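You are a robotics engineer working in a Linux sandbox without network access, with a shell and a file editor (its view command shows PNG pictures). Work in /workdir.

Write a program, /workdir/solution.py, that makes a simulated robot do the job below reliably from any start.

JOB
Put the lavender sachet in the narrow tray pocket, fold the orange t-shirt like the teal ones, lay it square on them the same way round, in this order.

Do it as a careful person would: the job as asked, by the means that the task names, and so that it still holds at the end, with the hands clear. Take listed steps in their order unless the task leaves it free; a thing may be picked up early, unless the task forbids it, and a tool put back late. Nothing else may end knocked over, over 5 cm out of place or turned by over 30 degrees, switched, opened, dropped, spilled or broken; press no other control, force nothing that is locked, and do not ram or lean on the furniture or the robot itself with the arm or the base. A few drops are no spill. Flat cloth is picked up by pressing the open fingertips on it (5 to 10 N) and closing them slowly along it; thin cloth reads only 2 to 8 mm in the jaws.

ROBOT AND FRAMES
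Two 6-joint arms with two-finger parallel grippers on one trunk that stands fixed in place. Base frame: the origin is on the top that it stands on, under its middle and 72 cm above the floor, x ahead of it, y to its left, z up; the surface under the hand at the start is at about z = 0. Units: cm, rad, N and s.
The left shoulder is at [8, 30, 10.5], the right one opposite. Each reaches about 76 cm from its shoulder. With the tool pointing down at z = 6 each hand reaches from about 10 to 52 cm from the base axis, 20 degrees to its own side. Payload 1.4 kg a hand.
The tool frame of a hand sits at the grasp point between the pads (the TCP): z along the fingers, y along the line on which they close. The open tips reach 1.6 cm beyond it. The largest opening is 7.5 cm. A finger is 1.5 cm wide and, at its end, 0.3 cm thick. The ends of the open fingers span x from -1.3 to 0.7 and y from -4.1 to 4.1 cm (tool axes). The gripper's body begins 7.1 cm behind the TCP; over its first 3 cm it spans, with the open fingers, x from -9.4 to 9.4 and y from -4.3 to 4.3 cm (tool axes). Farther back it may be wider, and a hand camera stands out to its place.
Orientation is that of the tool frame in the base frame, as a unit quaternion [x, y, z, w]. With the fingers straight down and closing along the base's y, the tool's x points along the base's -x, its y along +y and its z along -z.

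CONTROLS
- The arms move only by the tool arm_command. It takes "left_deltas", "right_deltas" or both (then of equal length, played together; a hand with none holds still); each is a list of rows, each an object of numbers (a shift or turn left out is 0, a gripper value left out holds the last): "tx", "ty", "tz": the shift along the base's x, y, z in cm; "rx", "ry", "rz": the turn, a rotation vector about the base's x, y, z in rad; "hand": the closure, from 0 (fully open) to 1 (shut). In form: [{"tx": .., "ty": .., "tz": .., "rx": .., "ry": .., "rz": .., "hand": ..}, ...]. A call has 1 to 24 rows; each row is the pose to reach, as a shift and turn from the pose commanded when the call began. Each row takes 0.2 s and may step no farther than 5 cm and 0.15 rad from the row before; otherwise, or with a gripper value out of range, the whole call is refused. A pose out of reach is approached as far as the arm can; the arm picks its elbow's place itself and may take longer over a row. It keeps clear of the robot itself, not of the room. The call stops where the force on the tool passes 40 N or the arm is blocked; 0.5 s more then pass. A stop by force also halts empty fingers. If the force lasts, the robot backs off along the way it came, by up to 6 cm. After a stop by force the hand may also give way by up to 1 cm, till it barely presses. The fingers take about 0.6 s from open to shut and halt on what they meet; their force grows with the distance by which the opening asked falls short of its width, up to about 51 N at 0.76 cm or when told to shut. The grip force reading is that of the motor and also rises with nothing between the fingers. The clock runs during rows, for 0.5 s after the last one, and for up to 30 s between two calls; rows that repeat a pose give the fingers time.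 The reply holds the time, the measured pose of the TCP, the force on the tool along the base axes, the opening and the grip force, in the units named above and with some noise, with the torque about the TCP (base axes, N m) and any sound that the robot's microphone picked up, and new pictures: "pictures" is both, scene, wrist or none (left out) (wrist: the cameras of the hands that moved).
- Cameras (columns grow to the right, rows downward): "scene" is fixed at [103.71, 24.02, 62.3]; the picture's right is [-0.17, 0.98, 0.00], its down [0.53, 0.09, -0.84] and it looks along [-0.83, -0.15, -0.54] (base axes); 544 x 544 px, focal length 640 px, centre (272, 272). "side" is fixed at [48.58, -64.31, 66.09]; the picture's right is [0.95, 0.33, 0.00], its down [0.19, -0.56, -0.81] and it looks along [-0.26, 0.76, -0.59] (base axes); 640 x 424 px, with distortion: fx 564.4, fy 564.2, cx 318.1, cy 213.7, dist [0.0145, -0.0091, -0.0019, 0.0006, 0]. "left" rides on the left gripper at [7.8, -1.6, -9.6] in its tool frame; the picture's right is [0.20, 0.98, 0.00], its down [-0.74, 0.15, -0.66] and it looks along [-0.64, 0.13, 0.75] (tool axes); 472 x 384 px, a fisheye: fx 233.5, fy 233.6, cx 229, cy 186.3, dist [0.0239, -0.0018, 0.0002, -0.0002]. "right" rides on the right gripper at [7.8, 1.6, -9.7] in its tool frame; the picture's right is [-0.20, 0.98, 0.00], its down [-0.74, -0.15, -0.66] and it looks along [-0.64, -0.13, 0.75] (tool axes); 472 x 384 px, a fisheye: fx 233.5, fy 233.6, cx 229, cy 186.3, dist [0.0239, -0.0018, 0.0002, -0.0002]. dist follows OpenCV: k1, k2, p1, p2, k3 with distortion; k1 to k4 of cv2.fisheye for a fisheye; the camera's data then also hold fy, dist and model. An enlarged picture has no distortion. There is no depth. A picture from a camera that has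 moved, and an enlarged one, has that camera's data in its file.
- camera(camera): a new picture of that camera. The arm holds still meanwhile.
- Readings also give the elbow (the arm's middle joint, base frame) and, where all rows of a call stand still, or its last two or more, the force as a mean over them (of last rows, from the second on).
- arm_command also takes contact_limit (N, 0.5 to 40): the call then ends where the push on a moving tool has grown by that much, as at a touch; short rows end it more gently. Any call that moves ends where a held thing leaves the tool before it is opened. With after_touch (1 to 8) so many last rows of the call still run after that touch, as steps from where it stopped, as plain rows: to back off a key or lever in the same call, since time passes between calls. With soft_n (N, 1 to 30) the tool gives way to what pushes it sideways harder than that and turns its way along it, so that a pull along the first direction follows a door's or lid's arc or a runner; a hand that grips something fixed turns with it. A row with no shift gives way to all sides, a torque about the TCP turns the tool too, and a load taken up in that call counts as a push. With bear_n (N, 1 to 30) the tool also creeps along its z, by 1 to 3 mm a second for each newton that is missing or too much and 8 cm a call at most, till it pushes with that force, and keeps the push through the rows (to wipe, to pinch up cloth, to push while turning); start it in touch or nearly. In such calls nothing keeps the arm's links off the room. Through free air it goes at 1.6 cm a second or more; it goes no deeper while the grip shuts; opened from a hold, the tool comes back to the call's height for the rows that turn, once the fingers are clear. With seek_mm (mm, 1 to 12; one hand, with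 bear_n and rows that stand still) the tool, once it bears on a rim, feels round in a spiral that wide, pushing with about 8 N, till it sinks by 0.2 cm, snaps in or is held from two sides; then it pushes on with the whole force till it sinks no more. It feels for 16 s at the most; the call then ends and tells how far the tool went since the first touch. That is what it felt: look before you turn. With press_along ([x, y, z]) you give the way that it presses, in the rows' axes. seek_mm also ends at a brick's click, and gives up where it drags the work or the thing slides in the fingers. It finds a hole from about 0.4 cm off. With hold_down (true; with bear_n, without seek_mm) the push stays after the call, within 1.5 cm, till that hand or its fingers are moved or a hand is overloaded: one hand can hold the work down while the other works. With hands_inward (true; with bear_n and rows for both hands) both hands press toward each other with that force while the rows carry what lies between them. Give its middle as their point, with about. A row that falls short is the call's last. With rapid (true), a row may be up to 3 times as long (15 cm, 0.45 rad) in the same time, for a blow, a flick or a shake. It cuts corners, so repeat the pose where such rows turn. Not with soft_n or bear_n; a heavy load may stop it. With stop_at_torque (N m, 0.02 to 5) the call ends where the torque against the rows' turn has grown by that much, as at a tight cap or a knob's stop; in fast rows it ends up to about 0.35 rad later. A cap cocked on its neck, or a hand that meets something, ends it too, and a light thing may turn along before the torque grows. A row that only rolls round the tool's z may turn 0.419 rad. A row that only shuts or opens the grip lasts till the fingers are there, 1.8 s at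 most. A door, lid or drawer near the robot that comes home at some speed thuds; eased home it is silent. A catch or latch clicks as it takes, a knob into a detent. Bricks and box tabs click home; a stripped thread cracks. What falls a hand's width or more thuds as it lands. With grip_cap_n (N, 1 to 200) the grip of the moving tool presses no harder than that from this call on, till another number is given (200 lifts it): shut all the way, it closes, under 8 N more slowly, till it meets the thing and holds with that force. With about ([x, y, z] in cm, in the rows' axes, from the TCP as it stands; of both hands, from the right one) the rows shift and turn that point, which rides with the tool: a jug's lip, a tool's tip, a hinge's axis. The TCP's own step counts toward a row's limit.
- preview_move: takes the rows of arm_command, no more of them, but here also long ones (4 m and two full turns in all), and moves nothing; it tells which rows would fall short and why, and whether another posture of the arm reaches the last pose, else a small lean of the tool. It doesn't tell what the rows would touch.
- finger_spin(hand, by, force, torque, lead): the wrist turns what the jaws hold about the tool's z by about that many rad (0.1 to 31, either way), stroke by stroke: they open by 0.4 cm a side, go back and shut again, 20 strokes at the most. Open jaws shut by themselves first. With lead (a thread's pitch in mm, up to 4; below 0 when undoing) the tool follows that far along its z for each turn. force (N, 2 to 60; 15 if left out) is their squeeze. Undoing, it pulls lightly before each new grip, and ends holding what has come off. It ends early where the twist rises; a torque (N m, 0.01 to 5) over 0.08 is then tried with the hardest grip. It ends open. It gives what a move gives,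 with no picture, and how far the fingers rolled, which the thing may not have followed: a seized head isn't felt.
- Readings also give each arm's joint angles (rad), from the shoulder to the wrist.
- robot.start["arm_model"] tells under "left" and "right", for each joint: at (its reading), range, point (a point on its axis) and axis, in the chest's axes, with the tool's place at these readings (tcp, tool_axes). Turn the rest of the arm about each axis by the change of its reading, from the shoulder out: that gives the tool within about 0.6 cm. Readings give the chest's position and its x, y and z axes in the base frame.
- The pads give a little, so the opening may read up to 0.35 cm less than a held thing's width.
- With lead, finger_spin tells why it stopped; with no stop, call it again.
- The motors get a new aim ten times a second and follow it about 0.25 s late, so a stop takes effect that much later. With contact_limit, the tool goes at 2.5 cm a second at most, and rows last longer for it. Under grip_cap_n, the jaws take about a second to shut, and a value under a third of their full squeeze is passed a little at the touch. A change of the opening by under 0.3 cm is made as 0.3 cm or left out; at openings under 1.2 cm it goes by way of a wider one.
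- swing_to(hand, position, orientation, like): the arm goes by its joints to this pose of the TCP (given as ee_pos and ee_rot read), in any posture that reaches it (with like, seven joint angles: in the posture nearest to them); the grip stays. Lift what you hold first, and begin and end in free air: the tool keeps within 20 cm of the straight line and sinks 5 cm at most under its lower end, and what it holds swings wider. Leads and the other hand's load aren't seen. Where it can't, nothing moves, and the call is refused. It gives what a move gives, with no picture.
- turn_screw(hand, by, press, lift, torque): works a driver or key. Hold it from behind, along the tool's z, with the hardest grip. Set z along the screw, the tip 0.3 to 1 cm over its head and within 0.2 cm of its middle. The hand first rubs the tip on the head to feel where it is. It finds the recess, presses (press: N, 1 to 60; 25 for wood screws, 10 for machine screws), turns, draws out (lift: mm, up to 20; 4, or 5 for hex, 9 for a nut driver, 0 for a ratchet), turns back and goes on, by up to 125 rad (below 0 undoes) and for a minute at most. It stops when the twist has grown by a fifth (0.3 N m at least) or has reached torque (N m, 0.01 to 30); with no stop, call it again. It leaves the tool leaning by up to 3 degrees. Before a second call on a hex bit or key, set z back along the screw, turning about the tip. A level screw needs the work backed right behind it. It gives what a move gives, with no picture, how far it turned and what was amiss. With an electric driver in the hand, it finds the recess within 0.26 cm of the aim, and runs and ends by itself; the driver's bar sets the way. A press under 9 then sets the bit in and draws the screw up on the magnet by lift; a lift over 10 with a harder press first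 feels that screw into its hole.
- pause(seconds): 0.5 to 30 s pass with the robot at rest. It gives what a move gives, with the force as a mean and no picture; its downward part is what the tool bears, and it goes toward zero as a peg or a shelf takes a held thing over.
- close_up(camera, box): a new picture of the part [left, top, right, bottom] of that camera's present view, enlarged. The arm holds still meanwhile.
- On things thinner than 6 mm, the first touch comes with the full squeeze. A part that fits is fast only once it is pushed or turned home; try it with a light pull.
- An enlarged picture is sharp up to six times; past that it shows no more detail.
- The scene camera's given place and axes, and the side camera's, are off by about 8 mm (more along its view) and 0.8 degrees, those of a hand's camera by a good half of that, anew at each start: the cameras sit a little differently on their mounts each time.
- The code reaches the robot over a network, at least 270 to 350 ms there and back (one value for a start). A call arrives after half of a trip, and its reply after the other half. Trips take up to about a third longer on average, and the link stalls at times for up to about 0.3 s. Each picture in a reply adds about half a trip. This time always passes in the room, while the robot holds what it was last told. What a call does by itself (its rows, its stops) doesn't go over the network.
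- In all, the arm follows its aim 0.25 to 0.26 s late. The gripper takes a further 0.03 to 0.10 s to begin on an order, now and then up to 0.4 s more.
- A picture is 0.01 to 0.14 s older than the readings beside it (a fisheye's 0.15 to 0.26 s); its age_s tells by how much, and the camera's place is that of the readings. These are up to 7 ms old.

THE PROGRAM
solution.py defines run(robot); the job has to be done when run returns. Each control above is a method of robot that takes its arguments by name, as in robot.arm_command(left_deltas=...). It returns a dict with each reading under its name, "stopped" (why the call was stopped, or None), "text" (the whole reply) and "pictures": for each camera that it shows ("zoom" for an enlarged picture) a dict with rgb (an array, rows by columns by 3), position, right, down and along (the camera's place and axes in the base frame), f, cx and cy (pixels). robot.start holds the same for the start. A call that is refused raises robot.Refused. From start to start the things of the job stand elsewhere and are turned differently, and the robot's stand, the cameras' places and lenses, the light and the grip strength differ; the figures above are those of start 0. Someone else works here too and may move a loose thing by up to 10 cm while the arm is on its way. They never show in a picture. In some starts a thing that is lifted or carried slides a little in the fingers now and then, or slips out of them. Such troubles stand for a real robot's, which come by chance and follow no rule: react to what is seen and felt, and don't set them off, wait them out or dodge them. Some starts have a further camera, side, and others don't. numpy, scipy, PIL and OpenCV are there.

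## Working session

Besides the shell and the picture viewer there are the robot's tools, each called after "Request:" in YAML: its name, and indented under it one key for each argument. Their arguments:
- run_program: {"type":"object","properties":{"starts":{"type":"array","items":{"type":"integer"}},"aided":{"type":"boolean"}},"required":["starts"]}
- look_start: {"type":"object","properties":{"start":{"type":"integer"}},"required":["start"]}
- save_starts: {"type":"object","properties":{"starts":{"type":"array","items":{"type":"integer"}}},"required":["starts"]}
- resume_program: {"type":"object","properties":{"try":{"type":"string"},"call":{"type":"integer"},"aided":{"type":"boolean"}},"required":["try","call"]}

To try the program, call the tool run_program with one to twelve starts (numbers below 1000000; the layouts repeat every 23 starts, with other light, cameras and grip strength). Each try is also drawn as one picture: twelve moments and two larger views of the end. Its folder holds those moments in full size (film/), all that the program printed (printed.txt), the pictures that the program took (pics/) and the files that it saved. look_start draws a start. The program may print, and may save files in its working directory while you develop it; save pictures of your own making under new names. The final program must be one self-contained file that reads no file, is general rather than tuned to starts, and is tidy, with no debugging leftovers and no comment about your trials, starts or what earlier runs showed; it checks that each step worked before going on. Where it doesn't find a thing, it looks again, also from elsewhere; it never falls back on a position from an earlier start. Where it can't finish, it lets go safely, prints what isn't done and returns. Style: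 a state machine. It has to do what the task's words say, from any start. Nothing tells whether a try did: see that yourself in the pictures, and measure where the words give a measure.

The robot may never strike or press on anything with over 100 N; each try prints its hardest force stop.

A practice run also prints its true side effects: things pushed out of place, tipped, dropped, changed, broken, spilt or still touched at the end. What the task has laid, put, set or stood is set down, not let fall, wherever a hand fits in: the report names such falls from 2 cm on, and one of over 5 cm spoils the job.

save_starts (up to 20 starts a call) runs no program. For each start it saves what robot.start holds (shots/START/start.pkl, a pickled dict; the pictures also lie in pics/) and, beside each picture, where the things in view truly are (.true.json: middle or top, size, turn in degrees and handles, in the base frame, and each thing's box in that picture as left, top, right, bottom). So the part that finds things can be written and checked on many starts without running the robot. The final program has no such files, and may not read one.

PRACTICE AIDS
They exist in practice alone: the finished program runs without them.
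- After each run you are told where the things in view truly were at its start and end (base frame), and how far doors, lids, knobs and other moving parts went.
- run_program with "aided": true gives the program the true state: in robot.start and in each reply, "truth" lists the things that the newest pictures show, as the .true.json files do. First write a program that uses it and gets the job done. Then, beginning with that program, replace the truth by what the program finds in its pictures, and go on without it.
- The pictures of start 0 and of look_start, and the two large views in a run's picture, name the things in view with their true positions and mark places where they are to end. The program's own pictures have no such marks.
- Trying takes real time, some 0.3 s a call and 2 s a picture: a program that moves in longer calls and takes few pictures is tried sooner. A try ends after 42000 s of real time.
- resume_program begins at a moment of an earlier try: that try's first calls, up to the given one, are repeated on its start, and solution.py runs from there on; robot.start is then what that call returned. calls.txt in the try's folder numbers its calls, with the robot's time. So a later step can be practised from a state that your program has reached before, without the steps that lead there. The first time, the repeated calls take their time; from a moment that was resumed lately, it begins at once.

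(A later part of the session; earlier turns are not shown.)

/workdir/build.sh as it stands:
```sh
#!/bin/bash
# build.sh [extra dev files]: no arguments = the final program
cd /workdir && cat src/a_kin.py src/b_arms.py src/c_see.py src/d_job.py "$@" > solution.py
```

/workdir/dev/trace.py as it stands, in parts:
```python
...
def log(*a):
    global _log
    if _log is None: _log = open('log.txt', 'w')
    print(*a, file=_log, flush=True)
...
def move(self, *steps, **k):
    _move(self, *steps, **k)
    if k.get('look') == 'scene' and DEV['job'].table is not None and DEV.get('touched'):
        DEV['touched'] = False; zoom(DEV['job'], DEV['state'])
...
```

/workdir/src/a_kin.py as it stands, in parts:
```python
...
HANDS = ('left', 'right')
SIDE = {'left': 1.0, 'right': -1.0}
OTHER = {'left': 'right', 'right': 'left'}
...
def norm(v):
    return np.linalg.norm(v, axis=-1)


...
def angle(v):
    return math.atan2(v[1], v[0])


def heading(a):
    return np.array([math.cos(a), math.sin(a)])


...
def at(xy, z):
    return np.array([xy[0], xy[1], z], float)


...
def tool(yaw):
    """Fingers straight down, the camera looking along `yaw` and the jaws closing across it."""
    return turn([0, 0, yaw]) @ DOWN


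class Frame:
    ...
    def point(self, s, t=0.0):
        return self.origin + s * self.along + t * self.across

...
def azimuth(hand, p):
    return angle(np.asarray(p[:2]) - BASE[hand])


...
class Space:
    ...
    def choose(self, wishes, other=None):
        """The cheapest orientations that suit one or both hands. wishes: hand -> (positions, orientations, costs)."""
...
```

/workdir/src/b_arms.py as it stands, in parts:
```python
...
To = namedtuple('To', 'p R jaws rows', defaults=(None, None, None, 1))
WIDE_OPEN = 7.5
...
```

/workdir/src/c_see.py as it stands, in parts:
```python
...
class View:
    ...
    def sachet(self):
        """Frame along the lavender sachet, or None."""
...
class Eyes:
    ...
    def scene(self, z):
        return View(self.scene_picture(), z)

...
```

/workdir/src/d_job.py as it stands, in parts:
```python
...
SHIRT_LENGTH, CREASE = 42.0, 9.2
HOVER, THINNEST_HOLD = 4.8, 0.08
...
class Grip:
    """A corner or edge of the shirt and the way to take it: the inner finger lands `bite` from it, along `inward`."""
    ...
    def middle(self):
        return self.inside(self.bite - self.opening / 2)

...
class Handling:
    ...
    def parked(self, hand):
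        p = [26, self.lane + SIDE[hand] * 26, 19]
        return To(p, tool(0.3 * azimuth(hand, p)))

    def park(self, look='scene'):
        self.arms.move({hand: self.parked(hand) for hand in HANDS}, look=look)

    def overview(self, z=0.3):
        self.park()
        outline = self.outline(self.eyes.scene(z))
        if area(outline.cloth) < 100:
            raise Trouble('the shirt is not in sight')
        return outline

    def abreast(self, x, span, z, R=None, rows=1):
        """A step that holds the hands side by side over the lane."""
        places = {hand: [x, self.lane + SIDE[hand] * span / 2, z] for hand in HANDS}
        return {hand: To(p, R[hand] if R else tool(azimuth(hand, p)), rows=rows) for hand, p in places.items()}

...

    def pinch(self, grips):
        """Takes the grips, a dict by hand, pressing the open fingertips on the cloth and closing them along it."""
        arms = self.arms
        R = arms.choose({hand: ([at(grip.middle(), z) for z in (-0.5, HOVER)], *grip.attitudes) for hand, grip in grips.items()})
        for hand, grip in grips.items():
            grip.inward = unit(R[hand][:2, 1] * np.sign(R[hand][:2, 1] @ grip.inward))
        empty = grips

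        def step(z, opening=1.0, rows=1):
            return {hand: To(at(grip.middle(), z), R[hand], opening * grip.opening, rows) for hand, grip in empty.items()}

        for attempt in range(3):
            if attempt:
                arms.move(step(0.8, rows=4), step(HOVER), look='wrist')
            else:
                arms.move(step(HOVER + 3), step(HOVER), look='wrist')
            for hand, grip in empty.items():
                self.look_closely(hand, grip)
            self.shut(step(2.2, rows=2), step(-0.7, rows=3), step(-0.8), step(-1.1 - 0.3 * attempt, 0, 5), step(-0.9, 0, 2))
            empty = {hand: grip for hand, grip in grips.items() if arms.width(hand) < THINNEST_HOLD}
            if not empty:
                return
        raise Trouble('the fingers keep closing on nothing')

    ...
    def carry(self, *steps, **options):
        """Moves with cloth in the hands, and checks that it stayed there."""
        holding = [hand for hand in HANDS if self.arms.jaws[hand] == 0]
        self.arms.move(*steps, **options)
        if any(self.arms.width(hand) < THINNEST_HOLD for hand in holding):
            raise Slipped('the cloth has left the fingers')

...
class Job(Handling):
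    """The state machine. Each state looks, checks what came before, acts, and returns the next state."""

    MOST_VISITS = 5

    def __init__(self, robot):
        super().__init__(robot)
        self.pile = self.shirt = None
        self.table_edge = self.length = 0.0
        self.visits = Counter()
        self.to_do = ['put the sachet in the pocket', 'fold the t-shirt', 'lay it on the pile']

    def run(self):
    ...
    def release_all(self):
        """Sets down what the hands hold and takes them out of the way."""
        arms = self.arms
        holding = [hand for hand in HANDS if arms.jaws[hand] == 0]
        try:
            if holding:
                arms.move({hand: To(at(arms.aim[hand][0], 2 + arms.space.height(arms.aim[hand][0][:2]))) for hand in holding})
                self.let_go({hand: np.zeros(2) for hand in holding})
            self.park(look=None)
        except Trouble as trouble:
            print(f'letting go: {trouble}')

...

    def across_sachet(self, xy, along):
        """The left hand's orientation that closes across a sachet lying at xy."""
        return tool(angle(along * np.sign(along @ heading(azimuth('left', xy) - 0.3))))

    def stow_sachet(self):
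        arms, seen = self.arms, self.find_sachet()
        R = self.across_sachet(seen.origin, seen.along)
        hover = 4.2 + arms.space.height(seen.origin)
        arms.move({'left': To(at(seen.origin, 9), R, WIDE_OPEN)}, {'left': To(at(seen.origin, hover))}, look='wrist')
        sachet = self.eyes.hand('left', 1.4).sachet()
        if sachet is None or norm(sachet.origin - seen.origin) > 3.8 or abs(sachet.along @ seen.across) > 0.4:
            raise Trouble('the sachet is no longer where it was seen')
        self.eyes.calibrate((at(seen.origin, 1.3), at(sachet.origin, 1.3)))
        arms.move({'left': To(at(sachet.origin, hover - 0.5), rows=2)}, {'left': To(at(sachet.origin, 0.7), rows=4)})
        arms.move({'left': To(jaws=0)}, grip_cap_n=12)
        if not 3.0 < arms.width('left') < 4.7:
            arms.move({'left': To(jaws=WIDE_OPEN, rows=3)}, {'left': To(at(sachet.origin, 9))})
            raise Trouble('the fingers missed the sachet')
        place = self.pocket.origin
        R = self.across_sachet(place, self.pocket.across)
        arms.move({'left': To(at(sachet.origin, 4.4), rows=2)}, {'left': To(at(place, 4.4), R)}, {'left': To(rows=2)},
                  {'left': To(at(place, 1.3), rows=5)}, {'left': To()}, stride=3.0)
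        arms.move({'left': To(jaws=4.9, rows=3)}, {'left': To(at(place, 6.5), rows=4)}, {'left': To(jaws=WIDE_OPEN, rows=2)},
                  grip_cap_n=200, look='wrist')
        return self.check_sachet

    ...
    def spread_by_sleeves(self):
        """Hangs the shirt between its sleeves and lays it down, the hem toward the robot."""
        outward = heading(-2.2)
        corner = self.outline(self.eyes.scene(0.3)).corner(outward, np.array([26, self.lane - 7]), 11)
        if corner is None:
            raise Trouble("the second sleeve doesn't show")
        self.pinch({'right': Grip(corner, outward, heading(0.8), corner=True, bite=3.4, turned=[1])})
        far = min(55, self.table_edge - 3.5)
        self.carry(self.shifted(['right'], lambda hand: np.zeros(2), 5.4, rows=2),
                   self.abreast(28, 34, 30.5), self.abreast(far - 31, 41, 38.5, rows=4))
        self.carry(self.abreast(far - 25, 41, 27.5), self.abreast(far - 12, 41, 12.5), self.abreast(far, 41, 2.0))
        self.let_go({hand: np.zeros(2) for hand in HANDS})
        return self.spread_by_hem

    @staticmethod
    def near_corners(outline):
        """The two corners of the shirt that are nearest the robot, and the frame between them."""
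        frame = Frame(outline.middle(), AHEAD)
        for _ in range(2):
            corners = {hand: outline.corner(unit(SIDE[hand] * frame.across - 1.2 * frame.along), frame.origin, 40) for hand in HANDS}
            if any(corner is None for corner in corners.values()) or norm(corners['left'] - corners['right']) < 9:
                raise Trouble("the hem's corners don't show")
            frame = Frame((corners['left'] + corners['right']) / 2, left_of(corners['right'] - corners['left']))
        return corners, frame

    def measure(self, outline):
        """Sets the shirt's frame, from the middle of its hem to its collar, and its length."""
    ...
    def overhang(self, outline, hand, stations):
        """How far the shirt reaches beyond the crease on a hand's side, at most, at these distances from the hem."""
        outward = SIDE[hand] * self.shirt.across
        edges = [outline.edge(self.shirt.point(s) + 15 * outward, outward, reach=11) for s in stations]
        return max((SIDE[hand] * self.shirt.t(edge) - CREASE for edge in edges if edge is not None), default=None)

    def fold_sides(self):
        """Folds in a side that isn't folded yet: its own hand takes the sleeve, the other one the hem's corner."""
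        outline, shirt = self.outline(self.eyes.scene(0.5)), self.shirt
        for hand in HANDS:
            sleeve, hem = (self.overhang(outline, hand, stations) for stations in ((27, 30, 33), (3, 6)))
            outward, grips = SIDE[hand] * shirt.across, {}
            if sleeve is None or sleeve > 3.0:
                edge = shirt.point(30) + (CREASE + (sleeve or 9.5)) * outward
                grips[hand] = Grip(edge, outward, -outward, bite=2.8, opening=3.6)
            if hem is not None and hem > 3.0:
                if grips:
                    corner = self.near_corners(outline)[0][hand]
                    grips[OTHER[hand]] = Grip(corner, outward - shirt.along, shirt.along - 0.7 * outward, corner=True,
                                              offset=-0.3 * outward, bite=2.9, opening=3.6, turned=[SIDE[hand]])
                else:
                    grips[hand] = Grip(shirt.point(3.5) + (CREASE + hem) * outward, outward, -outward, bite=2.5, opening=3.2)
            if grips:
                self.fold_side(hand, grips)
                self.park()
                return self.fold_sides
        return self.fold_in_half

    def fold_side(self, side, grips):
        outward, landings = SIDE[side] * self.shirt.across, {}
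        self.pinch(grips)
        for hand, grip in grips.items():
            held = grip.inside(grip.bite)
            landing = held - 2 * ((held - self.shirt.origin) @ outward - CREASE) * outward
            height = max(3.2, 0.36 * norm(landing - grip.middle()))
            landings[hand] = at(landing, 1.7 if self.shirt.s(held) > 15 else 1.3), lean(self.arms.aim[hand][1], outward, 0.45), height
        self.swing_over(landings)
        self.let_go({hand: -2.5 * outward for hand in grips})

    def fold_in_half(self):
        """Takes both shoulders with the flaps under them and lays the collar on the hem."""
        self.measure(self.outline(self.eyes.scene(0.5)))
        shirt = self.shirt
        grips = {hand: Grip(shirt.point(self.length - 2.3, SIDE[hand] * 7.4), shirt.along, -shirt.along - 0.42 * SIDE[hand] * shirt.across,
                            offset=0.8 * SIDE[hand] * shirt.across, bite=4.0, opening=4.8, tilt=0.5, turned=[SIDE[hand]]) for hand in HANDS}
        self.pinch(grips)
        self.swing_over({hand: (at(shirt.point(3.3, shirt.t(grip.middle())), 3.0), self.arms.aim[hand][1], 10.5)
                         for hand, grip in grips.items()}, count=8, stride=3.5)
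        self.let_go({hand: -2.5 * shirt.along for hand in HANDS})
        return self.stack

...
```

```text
[2.1 real 0] n6 gap41.8 l cmd[26.0, 26.0, 19.0] at[26.0, 26.0, 19.0] Fz0 w7.5 r cmd[26.0, -26.0, 19.0] at[26.0, -26.0, 19.0] Fz0 w7.5 scene
  PILE err s -1.8 t 0.0 yaw -0.1 pocket -1.8
[4.2 real 0] n6 gap42.6 l cmd[35.5, 29.9, 9.0] at[35.5, 29.9, 9.0] Fz0 w7.5 left
  PILE err s -0.2 t 0.0 yaw -0.2 pocket -0.2
STATE stow_sachet
[6.3 real 0] n6 gap41.7 l cmd[26.0, 21.9, 19.0] at[26.0, 21.9, 19.0] Fz0 w7.5 r cmd[26.0, -30.1, 19.0] at[26.0, -30.1, 19.0] Fz0 w7.5 scene
[10.0 real 0] n14 gap32.1 l cmd[51.0, 12.0, 4.2] at[50.9, 12.0, 4.2] Fz0 w7.5 left
[12.1 real 0] n6 gap32.3 l cmd[51.3, 12.1, 0.7] at[51.3, 12.1, 0.7] Fz0 w7.5 
[13.2 real 0] n1 gap32.6 l cmd[51.3, 12.1, 0.7] at[51.3, 12.1, 0.7] Fz0 w4.1 
[17.5 real 0] n17 gap32.4 l cmd[47.1, 30.1, 1.3] at[47.1, 30.1, 1.3] Fz0 w4.1 
[20.6 real 0] n11 gap47.3 l cmd[47.1, 30.1, 6.5] at[47.1, 30.1, 6.5] Fz0 w7.5 left
STATE check_sachet
[24.1 real 0] n13 gap41.7 l cmd[26.0, 21.9, 19.0] at[26.0, 21.9, 19.0] Fz0 w7.5 r cmd[26.0, -30.1, 19.0] at[26.0, -30.1, 19.0] Fz0 w7.5 scene
STATE take_first_sleeve
[25.6 real 0] n3 gap41.7 l cmd[26.0, 21.9, 19.0] at[26.0, 21.9, 19.0] Fz0 w7.5 r cmd[26.0, -30.1, 19.0] at[26.0, -30.1, 19.0] Fz0 w7.5 scene
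[30.7 real 0] n21 gap3.2 l cmd[27.0, -9.0, 4.8] at[27.0, -9.0, 4.8] Fz0 w4.0 left
  GRIP left [25.6, -8.5] moved [-0.6, -0.7] corner2 scene_err [1.1, 0.2] wrist_err [0.5, -0.6] yaw -148 z [0.0, 0.0, -1.0]
[34.2 real 0] n13 gap3.6 l cmd[26.4, -9.7, -0.9] at[26.4, -9.7, -0.9] Fz0 w0.3 
[39.5 real 0] n22 gap3.0 l cmd[33.0, 10.9, 28.5] at[33.0, 10.9, 28.5] Fz0 w0.3 scene
STATE spread_by_sleeves
[44.9 real 0] n20 gap6.0 r cmd[26.9, -9.4, 4.8] at[27.0, -9.4, 4.8] Fz0 w4.0 right
  GRIP right [25.6, -10.8] moved [-0.4, -0.4] corner2 scene_err [0.9, -2.5] wrist_err [0.5, -2.9] yaw 136 z [0.0, -0.0, -1.0]
[48.4 real 0] n13 gap8.6 r cmd[26.5, -9.8, -0.9] at[26.6, -9.8, -0.9] Fz0 w0.3 
[53.5 real 0] n21 gap8.2 l cmd[24.0, 16.4, 38.5] at[24.0, 16.4, 38.5] Fz0 w0.3 r cmd[24.0, -24.6, 38.5] at[24.0, -24.6, 38.5] Fz0 w0.3 
[57.0 real 0] n13 gap28.1 l cmd[55.0, 16.4, 2.0] at[55.0, 16.4, 2.0] Fz0 w0.3 r cmd[55.0, -24.6, 2.0] at[55.0, -24.6, 2.0] Fz0 w0.3 
[59.3 real 0] n7 gap29.1 l cmd[55.0, 16.4, 9.0] at[55.0, 16.4, 9.0] Fz0 w2.8 r cmd[55.0, -24.6, 9.0] at[55.0, -24.6, 9.0] Fz0 w2.8 
STATE spread_by_hem
[62.0 real 0] n9 gap31.4 l cmd[26.0, 21.9, 19.0] at[26.0, 21.9, 19.0] Fz0 w2.8 r cmd[26.0, -30.1, 19.0] at[26.0, -30.1, 19.0] Fz0 w2.8 scene
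[65.1 real 0] n8 gap13.4 l cmd[30.9, 9.3, 4.8] at[30.9, 9.3, 4.8] Fz0 w4.0 r cmd[31.0, -17.6, 4.8] at[31.0, -17.6, 4.8] Fz0 w4.0 left/right
  GRIP left [29.0, 10.8] moved [-0.7, 0.4] corner2 scene_err [4.6, 18.4] wrist_err [3.9, 18.8] yaw 27 z [-0.0, -0.0, -1.0]
  GRIP right [29.0, -18.6] moved [-0.8, 0.1] corner1 scene_err [0.4, -0.1] wrist_err [-0.4, 0.1] yaw -26 z [-0.0, 0.0, -1.0]
[68.6 real 0] n13 gap13.5 l cmd[30.3, 9.7, -0.9] at[30.3, 9.7, -0.9] Fz0 w0.3 r cmd[30.3, -17.5, -0.9] at[30.3, -17.5, -0.9] Fz0 w0.3 
[74.3 real 0] n24 gap13.6 l cmd[57.1, 9.1, 37.5] at[57.1, 9.1, 37.5] Fz0 w0.3 r cmd[57.1, -17.4, 37.5] at[57.1, -17.4, 37.5] Fz0 w0.3 
[78.4 real 0] n16 gap11.6 l cmd[20.6, 9.1, 1.4] at[20.6, 9.1, 1.4] Fz0 w0.3 r cmd[20.6, -17.4, 1.4] at[20.6, -17.4, 1.4] Fz0 w0.3 
[80.7 real 0] n7 gap11.6 l cmd[20.6, 9.1, 8.4] at[20.6, 9.1, 8.4] Fz0 w2.8 r cmd[20.6, -17.4, 8.4] at[20.6, -17.4, 8.4] Fz0 w2.8 
STATE check_flat
[82.8 real 0] n6 gap19.1 l cmd[26.0, 21.9, 19.0] at[26.0, 21.9, 19.0] Fz0 w2.8 r cmd[26.0, -30.1, 19.0] at[26.0, -30.1, 19.0] Fz0 w2.8 scene
  MEASURE hem [19.6, -4.1] dir 0.1 len 41.8 width 29.2 area 1283 neck s,t [1.1, -11.0]
STATE fold_sides
  overhang left (27, 30, 33) 9.7
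  overhang left (3, 6) 5.9
[86.6 real 0] n12 gap1.5 l cmd[49.6, 13.8, 4.8] at[49.6, 13.8, 4.8] Fz0 w3.6 r cmd[21.0, 9.8, 4.8] at[21.0, 9.8, 4.8] Fz0 w3.6 left/right
  GRIP left [49.6, 15.2] moved [-0.0, 0.4]  yaw 0 z [0.3, 0.0, -0.96]
  GRIP right [19.2, 10.4] moved [-0.9, -0.2] corner2 scene_err [-5.0, 18.6] wrist_err [-5.9, 18.4] yaw 55 z [-0.0, 0.07, -1.0]
[90.1 real 0] n13 gap1.7 l cmd[49.6, 14.2, -0.9] at[49.6, 14.2, -0.9] Fz0 w0.3 r cmd[20.1, 9.5, -0.9] at[20.1, 9.5, -0.9] Fz0 w0.3 
[93.2 real 0] n11 gap1.3 l cmd[49.6, -2.2, 1.7] at[49.6, -2.2, 1.7] Fz0 w0.3 r cmd[21.6, 1.6, 1.3] at[21.6, 1.6, 1.3] Fz0 w0.3 
[95.5 real 0] n7 gap1.6 l cmd[49.6, -5.3, 8.7] at[49.6, -5.3, 8.7] Fz0 w2.8 r cmd[21.6, -1.5, 8.3] at[21.6, -1.5, 8.3] Fz0 w2.8 
[98.4 real 0] n10 gap2.5 l cmd[26.0, 21.9, 19.0] at[26.0, 21.9, 19.0] Fz0 w2.8 r cmd[26.0, -30.1, 19.0] at[26.0, -30.1, 19.0] Fz0 w2.8 scene
STATE fold_sides
  overhang left (27, 30, 33) 0.1
  overhang left (3, 6) 0.1
  overhang right (27, 30, 33) None
  overhang right (3, 6) 5.7
[102.3 real 0] n12 gap3.0 l cmd[20.8, -17.8, 4.8] at[20.8, -17.8, 4.8] Fz0 w3.6 r cmd[49.6, -21.8, 4.8] at[49.6, -21.8, 4.8] Fz0 w3.6 left/right
  GRIP right [49.6, -23.0] moved [0.0, -0.2]  yaw 0 z [0.1, 0.0, -1.0]
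  GRIP left [19.6, -18.5] moved [-0.3, 0.2] corner1 scene_err [-9.5, 0.0] wrist_err [-9.8, 0.2] yaw -55 z [0.37, -0.53, -0.76]
[105.8 real 0] n13 gap4.0 l cmd[20.5, -17.5, -0.9] at[20.5, -17.5, -0.9] Fz0 w0.3 r cmd[49.6, -22.0, -0.9] at[49.6, -22.0, -0.9] Fz0 w0.3 
[108.9 real 0] n11 gap4.8 l cmd[22.0, -10.2, 1.3] at[22.0, -10.2, 1.3] Fz0 w0.3 r cmd[49.6, -6.4, 1.7] at[49.6, -6.4, 1.7] Fz0 w0.3 
[111.2 real 0] n7 gap7.7 l cmd[22.0, -7.1, 8.3] at[22.0, -7.1, 8.3] Fz0 w2.8 r cmd[49.6, -3.3, 8.7] at[49.6, -3.3, 8.7] Fz0 w2.8 
[114.1 real 0] n10 gap7.4 l cmd[26.0, 21.9, 19.0] at[26.0, 21.9, 19.0] Fz0 w2.8 r cmd[26.0, -30.1, 19.0] at[26.0, -30.1, 19.0] Fz0 w2.8 scene
STATE fold_sides
  overhang left (27, 30, 33) 0.1
  overhang left (3, 6) 0.1
  overhang right (27, 30, 33) -0.1
  overhang right (3, 6) -0.1
STATE fold_in_half
  MEASURE hem [19.8, -4.0] dir 0.1 len 41.6 width 17.9 area 766 neck s,t [0.9, -11.1]
[117.9 real 0] n12 gap8.5 l cmd[57.6, 3.7, 4.8] at[57.6, 3.7, 4.8] Fz0 w4.8 r cmd[57.6, -11.5, 4.8] at[57.6, -11.5, 4.8] Fz0 w4.8 left/right
  GRIP left [59.6, 3.5] moved [0.5, 0.0]  yaw -67 z [0.25, -0.59, -0.76]
  GRIP right [59.8, -11.3] moved [0.7, 0.0]  yaw 67 z [0.22, 0.52, -0.83]
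[121.4 real 0] n13 gap8.5 l cmd[58.1, 3.7, -0.9] at[58.1, 3.7, -0.9] Fz0 w0.3 r cmd[58.3, -11.5, -0.9] at[58.3, -11.5, -0.9] Fz0 w0.3 
[125.5 real 0] n16 gap8.1 l cmd[23.0, 3.6, 3.0] at[23.0, 3.6, 3.0] Fz0 w0.3 r cmd[23.1, -11.6, 3.0] at[23.1, -11.6, 3.0] Fz0 w0.3 
[127.8 real 0] n7 gap7.4 l cmd[19.9, 3.6, 10.0] at[19.9, 3.6, 10.0] Fz0 w2.8 r cmd[19.9, -11.6, 10.0] at[19.9, -11.6, 10.0] Fz0 w2.8 
STATE stack
[131.1 real 0] n12 gap10.1 l cmd[26.0, 21.9, 19.0] at[26.0, 21.9, 19.0] Fz0 w2.8 r cmd[26.0, -30.1, 19.0] at[26.0, -30.1, 19.0] Fz0 w2.8 scene
[134.6 real 0] n10 gap13.7 l cmd[23.3, 4.6, 5.7] at[23.3, 4.6, 5.7] Fz0 w6.5 r cmd[23.3, -12.4, 5.7] at[23.3, -12.4, 5.7] Fz0 w6.5 left/right
  GRIP left [23.3, 5.2] moved [0.0, -0.0]  yaw 0 z [0.0, -0.68, -0.73]
  GRIP right [23.3, -13.2] moved [0.0, -0.2]  yaw 0 z [-0.0, 0.68, -0.73]
[139.5 real 0] n20 gap4.7 l cmd[23.3, 2.4, -0.5] at[23.3, 2.4, -0.5] Fz0 w0.3 r cmd[23.3, -10.4, -0.5] at[23.3, -10.4, -0.5] Fz0 w0.3 
[145.2 real 0] n24 gap10.1 l cmd[41.2, 37.2, 23.1] at[41.2, 37.2, 23.1] Fz0 w0.3 r cmd[41.4, 22.7, 23.1] at[41.4, 22.8, 23.1] Fz0 w0.3 
[146.7 real 0] n3 gap11.9 l cmd[41.2, 37.2, 22.6] at[41.2, 37.2, 22.6] Fz0 w0.3 r cmd[41.4, 22.7, 22.6] at[41.4, 22.8, 22.6] Fz0 w0.3 scene
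[150.9 real 0] n14 gap11.0 l cmd[25.2, 37.0, 5.4] at[25.2, 37.0, 5.4] Fz0 w0.3 r cmd[25.4, 22.5, 5.4] at[25.4, 22.5, 5.4] Fz0 w0.3 
[154.4 real 0] n13 gap8.6 l cmd[25.1, 41.5, 14.6] at[25.1, 41.5, 14.6] Fz0 w3.5 r cmd[25.5, 18.0, 14.6] at[25.5, 18.0, 14.6] Fz0 w3.5 
STATE check_stack
[157.9 real 0] n13 gap19.2 l cmd[26.0, 21.9, 19.0] at[26.0, 21.9, 19.0] Fz0 w3.5 r cmd[26.0, -30.1, 19.0] at[26.0, -30.1, 19.0] Fz0 w3.5 scene
[159.6 real 0] n1 gap41.7 l cmd[26.0, 21.9, 19.0] at[26.0, 21.9, 19.0] Fz0 w3.5 r cmd[26.0, -30.1, 19.0] at[26.0, -30.1, 19.0] Fz0 w3.5 
END [{"name": "lavender sachet", "centre": [51.0, 12.0, 1.1], "size": [6.2, 4.0, 2.2], "yaw": 100.0, "tilt": 0, "foot_top_z": [0.0, 2.2], "box": [228, 448, 279, 483]}, {"name": "narrow tray pocket", "top": [47.3, 30.2, 0
VERDICT s [-12.1, 2.8, 6.4, -6.1] t [-42.3, -58.9, -54.4, -35.7] top 11.1 neck [-11.0, -44.7, 0.5] own [[5.0, -48.7, 0.1], [-2.3, -48.5, 0.1], [-6.5, -37.6, 0.1], [1.4, -56.4, 0.1]]
```

```bash
cd /workdir && OMP_NUM_THREADS=1 python dev/mock2.py
```

```text
0 sim 160 cpu 7 piled {} Done.
1 sim 159 cpu 7 piled {} Done.
2 sim 161 cpu 6 piled {} Done.
3 sim 161 cpu 6 piled {} Done.
4 sim 161 cpu 6 piled {} Done.
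5 sim 160 cpu 5 piled {} Done.
6 sim 160 cpu 5 piled {} Done.
7 sim 161 cpu 5 piled {} Done.
8 sim 162 cpu 5 piled {} Done.
9 sim 163 cpu 5 piled {} Done.
10 sim 161 cpu 6 piled {} Done.
11 sim 160 cpu 5 piled {} Done.
12 sim 161 cpu 5 piled {} Done.
13 sim 160 cpu 5 piled {} Done.
14 sim 161 cpu 5 piled {} Done.
15 sim 202 cpu 5 spread {'stow_sachet reach l': [43.0, 35.0, 4.0], 'stow_sachet jump l': 6.1} spread_by_sleeves: the left hand cannot reach [20.1 23.5 38.5] | Not done: fold the t-shirt; lay it on the pile
16 sim 161 cpu 5 piled {} Done.
17 sim 161 cpu 5 piled {} Done.
18 sim 160 cpu 4 piled {} Done.
19 sim 160 cpu 4 piled {} Done.
20 sim 161 cpu 5 piled {} Done.
21 sim 102 cpu 3 flat {} fold_sides: the hands are in each other's way | crash 'scene'
22 sim 160 cpu 4 piled {} Done.
```

```bash
cd /workdir && python - <<'E'
s=open('src/d_job.py').read()
def rep(a,b):
    global s
    assert s.count(a)==1,a
    s=s.replace(a,b)
rep("""    def park(self, look='scene'):
        self.arms.move({hand: self.parked(hand) for hand in HANDS}, look=look)
""","""    def park(self):
        \"\"\"Takes the hands out of the scene camera's view, and a picture with it.\"\"\"
        step = {hand: self.parked(hand) for hand in HANDS}
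        if 'scene' not in self.arms.reading['pictures'] or any(norm(step[hand].p - self.arms.aim[hand][0]) > 0.1 for hand in HANDS):
            self.arms.move(step, look='scene')
""")
rep("self.park(look=None)","self.park()")
rep("""    def across_sachet(self, xy, along):
        \"\"\"The left hand's orientation that closes across a sachet lying at xy.\"\"\"
        return tool(angle(along * np.sign(along @ heading(azimuth('left', xy) - 0.3))))
""","""    @staticmethod
    def sachet_yaw(xy, along):
        \"\"\"The yaw at which the left hand closes across a sachet lying at xy.\"\"\"
        return angle(along * np.sign(along @ heading(azimuth('left', xy) - 0.3)))
""")
rep("""        R = self.across_sachet(seen.origin, seen.along)
""","""        yaw = self.sachet_yaw(seen.origin, seen.along)
""")
rep("To(at(seen.origin, 9), R, WIDE_OPEN)","To(at(seen.origin, 9), tool(yaw), WIDE_OPEN)")
rep("""        place = self.pocket.origin
        R = self.across_sachet(place, self.pocket.across)
        arms.move({'left': To(at(sachet.origin, 4.4), rows=2)}, {'left': To(at(place, 4.4), R)}, {'left': To(rows=2)},
                  {'left': To(at(place, 1.3), rows=5)}, {'left': To()}, stride=3.0)
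""","""        place, gate = self.pocket.origin, self.pocket.point(1.5, -11)
        final_yaw = self.sachet_yaw(place, self.pocket.across)
        arms.move({'left': To(at(sachet.origin, 4.4), rows=2)}, {'left': To(at(gate, 4.4), tool((yaw + final_yaw) / 2))},
                  {'left': To(at(place, 4.4), tool(final_yaw))}, {'left': To(rows=2)},
                  {'left': To(at(place, 1.3), rows=5)}, {'left': To()}, stride=3.0)
""")
rep("""self.abreast(far - 31, 41, 38.5, rows=4))
        self.carry(self.abreast(far - 25, 41, 27.5), self.abreast(far - 12, 41, 12.5), self.abreast(far, 41, 2.0))""",
"""self.abreast(24, 41, 38.5, rows=4))
        self.carry(self.abreast(30, 41, 27.5), self.abreast(far - 12, 41, 12.5), self.abreast(far, 41, 2.0))""")
a=s.index("    def fold_sides(self):"); b=s.index("    def fold_side(self, side, grips):")
s=s[:a]+'''    def fold_sides(self):
        """Folds in a side that isn't folded yet: its own hand takes the sleeve, the other one the hem's corner."""
        outline, shirt = self.overview(0.5), self.shirt
        for hand in HANDS:
            sleeve, hem = (self.overhang(outline, hand, stations) for stations in ((27, 30, 33), (3, 6)))
            outward, ways = SIDE[hand] * shirt.across, []
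            if hem is not None and hem > 3.0:
                ways.append({hand: Grip(shirt.point(3.5) + (CREASE + hem) * outward, outward, -outward, bite=2.5, opening=3.2)})
            if sleeve is None or sleeve > 3.0:
                by_sleeve = Grip(shirt.point(30) + (CREASE + (sleeve or 9.5)) * outward, outward, -outward, bite=2.8, opening=3.6)
                if ways and self.TWO_HANDED:
                    by_corner = Grip(self.near_corners(outline)[0][hand], outward - shirt.along, shirt.along - 0.7 * outward,
                                     corner=True, offset=-0.3 * outward, bite=2.9, opening=3.6, turned=[SIDE[hand]])
                    ways.insert(0, {hand: by_sleeve, OTHER[hand]: by_corner})
                ways.append({hand: by_sleeve})
            if ways:
                self.fold_side(hand, next(filter(self.can_pinch, ways), ways[-1]))
                return self.fold_sides
        return self.fold_in_half

'''+s[b:]
rep("""        self.measure(self.outline(self.eyes.scene(0.5)))
""","""        self.measure(self.overview(0.5))
""")
rep("""    def pinch(self, grips):
        \"\"\"Takes the grips, a dict by hand, pressing the open fingertips on the cloth and closing them along it.\"\"\"
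        arms = self.arms
        R = arms.choose({hand: ([at(grip.middle(), z) for z in (-0.5, HOVER)], *grip.attitudes) for hand, grip in grips.items()})
""","""    def pinch_attitudes(self, grips):
        return self.arms.choose({hand: ([at(grip.middle(), z) for z in (-0.5, HOVER)], *grip.attitudes) for hand, grip in grips.items()})

    def can_pinch(self, grips):
        try:
            return bool(self.pinch_attitudes(grips))
        except Trouble:
            return False

    def pinch(self, grips):
        \"\"\"Takes the grips, a dict by hand, pressing the open fingertips on the cloth and closing them along it.\"\"\"
        arms, R = self.arms, self.pinch_attitudes(grips)
""")
rep("    MOST_VISITS = 5\n","    MOST_VISITS = 7\n    TWO_HANDED = True\n")
open('src/d_job.py','w').write(s)
E
cat > dev/v014.py <<'E'

ORDER = [0, 1, 2, 3, 4, 5, 8, 10, 12, 14, 20, 15]
def variants(job, n):
    v = ORDER.index(n) if n in ORDER else n
    job.TWO_HANDED = v % 4 != 3
    job.DIP, job.SLIDE = ((0.75, 2.8), (0.95, 3.5), (0.42, 1.8))[v % 3]
    log('VARIANT two', job.TWO_HANDED, 'dip', job.DIP, 'slide', job.SLIDE)
E
./build.sh dev/trace.py dev/v014.py && OMP_NUM_THREADS=1 python dev/mock2.py; grep -h "GRIP" /tmp/mock/start{1,9,15,18,21}/log.txt | cut -c1-30,30-200 | sed 's/moved.*yaw/yaw/' | paste - - - - | cut -c1-260
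```

```text
0 sim 157 cpu 7 piled {} Done.
1 sim 158 cpu 7 piled {} Done.
2 sim 157 cpu 6 piled {} Done.
3 sim 154 cpu 5 piled {} Done.
4 sim 158 cpu 6 piled {} Done.
5 sim 157 cpu 7 piled {} Done.
6 sim 157 cpu 7 piled {} Done.
7 sim 152 cpu 6 piled {} Done.
8 sim 159 cpu 5 piled {} Done.
9 sim 161 cpu 4 piled {} Done.
10 sim 153 cpu 4 piled {} Done.
11 sim 152 cpu 4 piled {} Done.
12 sim 158 cpu 5 piled {} Done.
13 sim 158 cpu 5 piled {} Done.
14 sim 158 cpu 5 piled {} Done.
15 sim 158 cpu 4 piled {} Done.
16 sim 159 cpu 5 piled {} Done.
17 sim 158 cpu 5 piled {} Done.
18 sim 157 cpu 5 piled {} Done.
19 sim 153 cpu 4 piled {} Done.
20 sim 158 cpu 5 piled {} Done.
21 sim 158 cpu 4 piled {} Done.
22 sim 158 cpu 5 piled {} Done.
  GRIP left [28.4, -5.8] yaw -147 z [-0.08, -0.05, -1.0]	  GRIP right [25.5, -6.1] yaw 136 z [0.0, -0.0, -1.0]	  GRIP left [29.5, 15.7] yaw 27 z [-0.0, -0.0, -1.0]	  GRIP right [28.6, -13.0] yaw -26 z [-0.0, 0.0, -1.0]
  GRIP left [49.2, 19.8] yaw 0 z [0.39, -0.0, -0.92]	  GRIP right [18.2, 15.4] yaw 55 z [0.11, 0.16, -0.98]	  GRIP right [49.0, -18.4] yaw -1 z [0.33, 0.03, -0.94]	  GRIP left [19.0, -13.8] yaw -55 z [0.06, -0.08, -1.0]
  GRIP left [59.1, 8.3] yaw -67 z [0.22, -0.52, -0.83]	  GRIP right [60.1, -6.5] yaw 67 z [0.22, 0.52, -0.83]	  GRIP left [22.7, 10.0] yaw 0 z [0.0, -0.81, -0.58]	  GRIP right [22.7, -8.4] yaw 0 z [-0.0, 0.81, -0.58]
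  GRIP left [26.9, -16.1] yaw -125 z [-0.28, -0.39, -0.88]	  GRIP right [24.7, -21.3] yaw 136 z [0.0, -0.0, -1.0]	  GRIP left [29.2, 0.2] yaw 25 z [-0.0, -0.0, -1.0]	  GRIP right [29.8, -29.8] yaw -28 z [-0.0, 0.0, -1.0]
  GRIP left [48.0, 4.4] yaw 0 z [0.3, -0.0, -0.96]	  GRIP right [17.8, 0.2] yaw 55 z [-0.0, -0.0, -1.0]	  GRIP right [47.7, -33.8] yaw 0 z [0.56, -0.0, -0.83]	  GRIP left [18.0, -30.2] yaw -113 z [-0.28, -0.66, -0.7]
  GRIP left [58.0, -7.8] yaw -68 z [0.27, -0.66, -0.7]	  GRIP right [57.0, -22.6] yaw 67 z [0.19, 0.44, -0.88]	  GRIP left [21.9, -5.6] yaw 0 z [-0.0, -0.68, -0.73]	  GRIP right [21.8, -23.6] yaw 12 z [-0.29, 0.65, -0.7]
  GRIP left [29.0, 5.7] yaw -147 z [0.0, 0.0, -1.0]	  GRIP right [25.3, -3.3] yaw 136 z [0.0, -0.0, -1.0]	  GRIP left [25.0, 17.4] yaw 26 z [-0.0, -0.0, -1.0]	  GRIP right [25.4, -11.6] yaw -27 z [-0.0, 0.0, -1.0]
  GRIP left [15.0, 17.8] yaw 0 z [-0.0, 0.0, -1.0]	  GRIP right [15.1, -12.0] yaw 0 z [-0.0, 0.0, -1.0]	  GRIP left [51.0, 10.7] yaw -67 z [0.19, -0.44, -0.88]	  GRIP right [51.4, -4.1] yaw 68 z [0.18, 0.44, -0.88]
  GRIP left [15.1, 12.0] yaw 0 z [0.0, -0.41, -0.91]	  GRIP right [15.2, -6.0] yaw 0 z [-0.0, 0.41, -0.91]	  GRIP left [22.2, -12.8] yaw -143 z [0.0, 0.0, -1.0]	  GRIP right [25.3, -14.9] yaw 136 z [0.0, -0.0, -1.0]
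  GRIP left [28.6, 6.8] yaw 27 z [-0.0, -0.0, -1.0]	  GRIP right [29.2, -23.0] yaw -26 z [-0.0, 0.0, -1.0]	  GRIP left [47.0, 11.2] yaw 0 z [0.2, 0.0, -0.98]	  GRIP right [16.6, 6.4] yaw 55 z [-0.07, -0.0, -1.0]
  GRIP right [47.1, -27.2] yaw 0 z [0.1, 0.0, -1.0]	  GRIP left [15.8, -22.2] yaw -54 z [0.41, -0.61, -0.68]	  GRIP left [55.9, -0.6] yaw -67 z [0.22, -0.52, -0.83]	  GRIP right [57.2, -15.4] yaw 67 z [0.18, 0.44, -0.88]
  GRIP left [20.5, 0.2] yaw 0 z [0.0, -0.68, -0.73]	  GRIP right [20.5, -17.6] yaw 8 z [-0.2, 0.67, -0.72]	  GRIP left [22.8, -16.6] yaw -141 z [-0.37, -0.3, -0.88]	  GRIP right [24.7, -23.5] yaw 136 z [0.0, -0.0, -1.0]
  GRIP left [29.3, -2.8] yaw 27 z [-0.0, -0.0, -1.0]	  GRIP right [29.6, -30.6] yaw -26 z [-0.0, 0.0, -1.0]	  GRIP left [47.4, 1.4] yaw 1 z [0.3, 0.0, -0.96]	  GRIP right [17.0, -1.2] yaw 56 z [-0.0, -0.0, -1.0]
  GRIP right [21.2, -30.6] yaw 1 z [-0.3, -0.0, -0.96]	  GRIP left [56.0, -8.5] yaw -66 z [0.29, -0.66, -0.7]	  GRIP right [56.8, -23.3] yaw 68 z [0.18, 0.44, -0.88]	  GRIP left [20.9, -8.6] yaw 1 z [0.01, -0.68, -0.73]
  GRIP right [21.2, -24.6] yaw 13 z [-0.31, 0.65, -0.7]			
```

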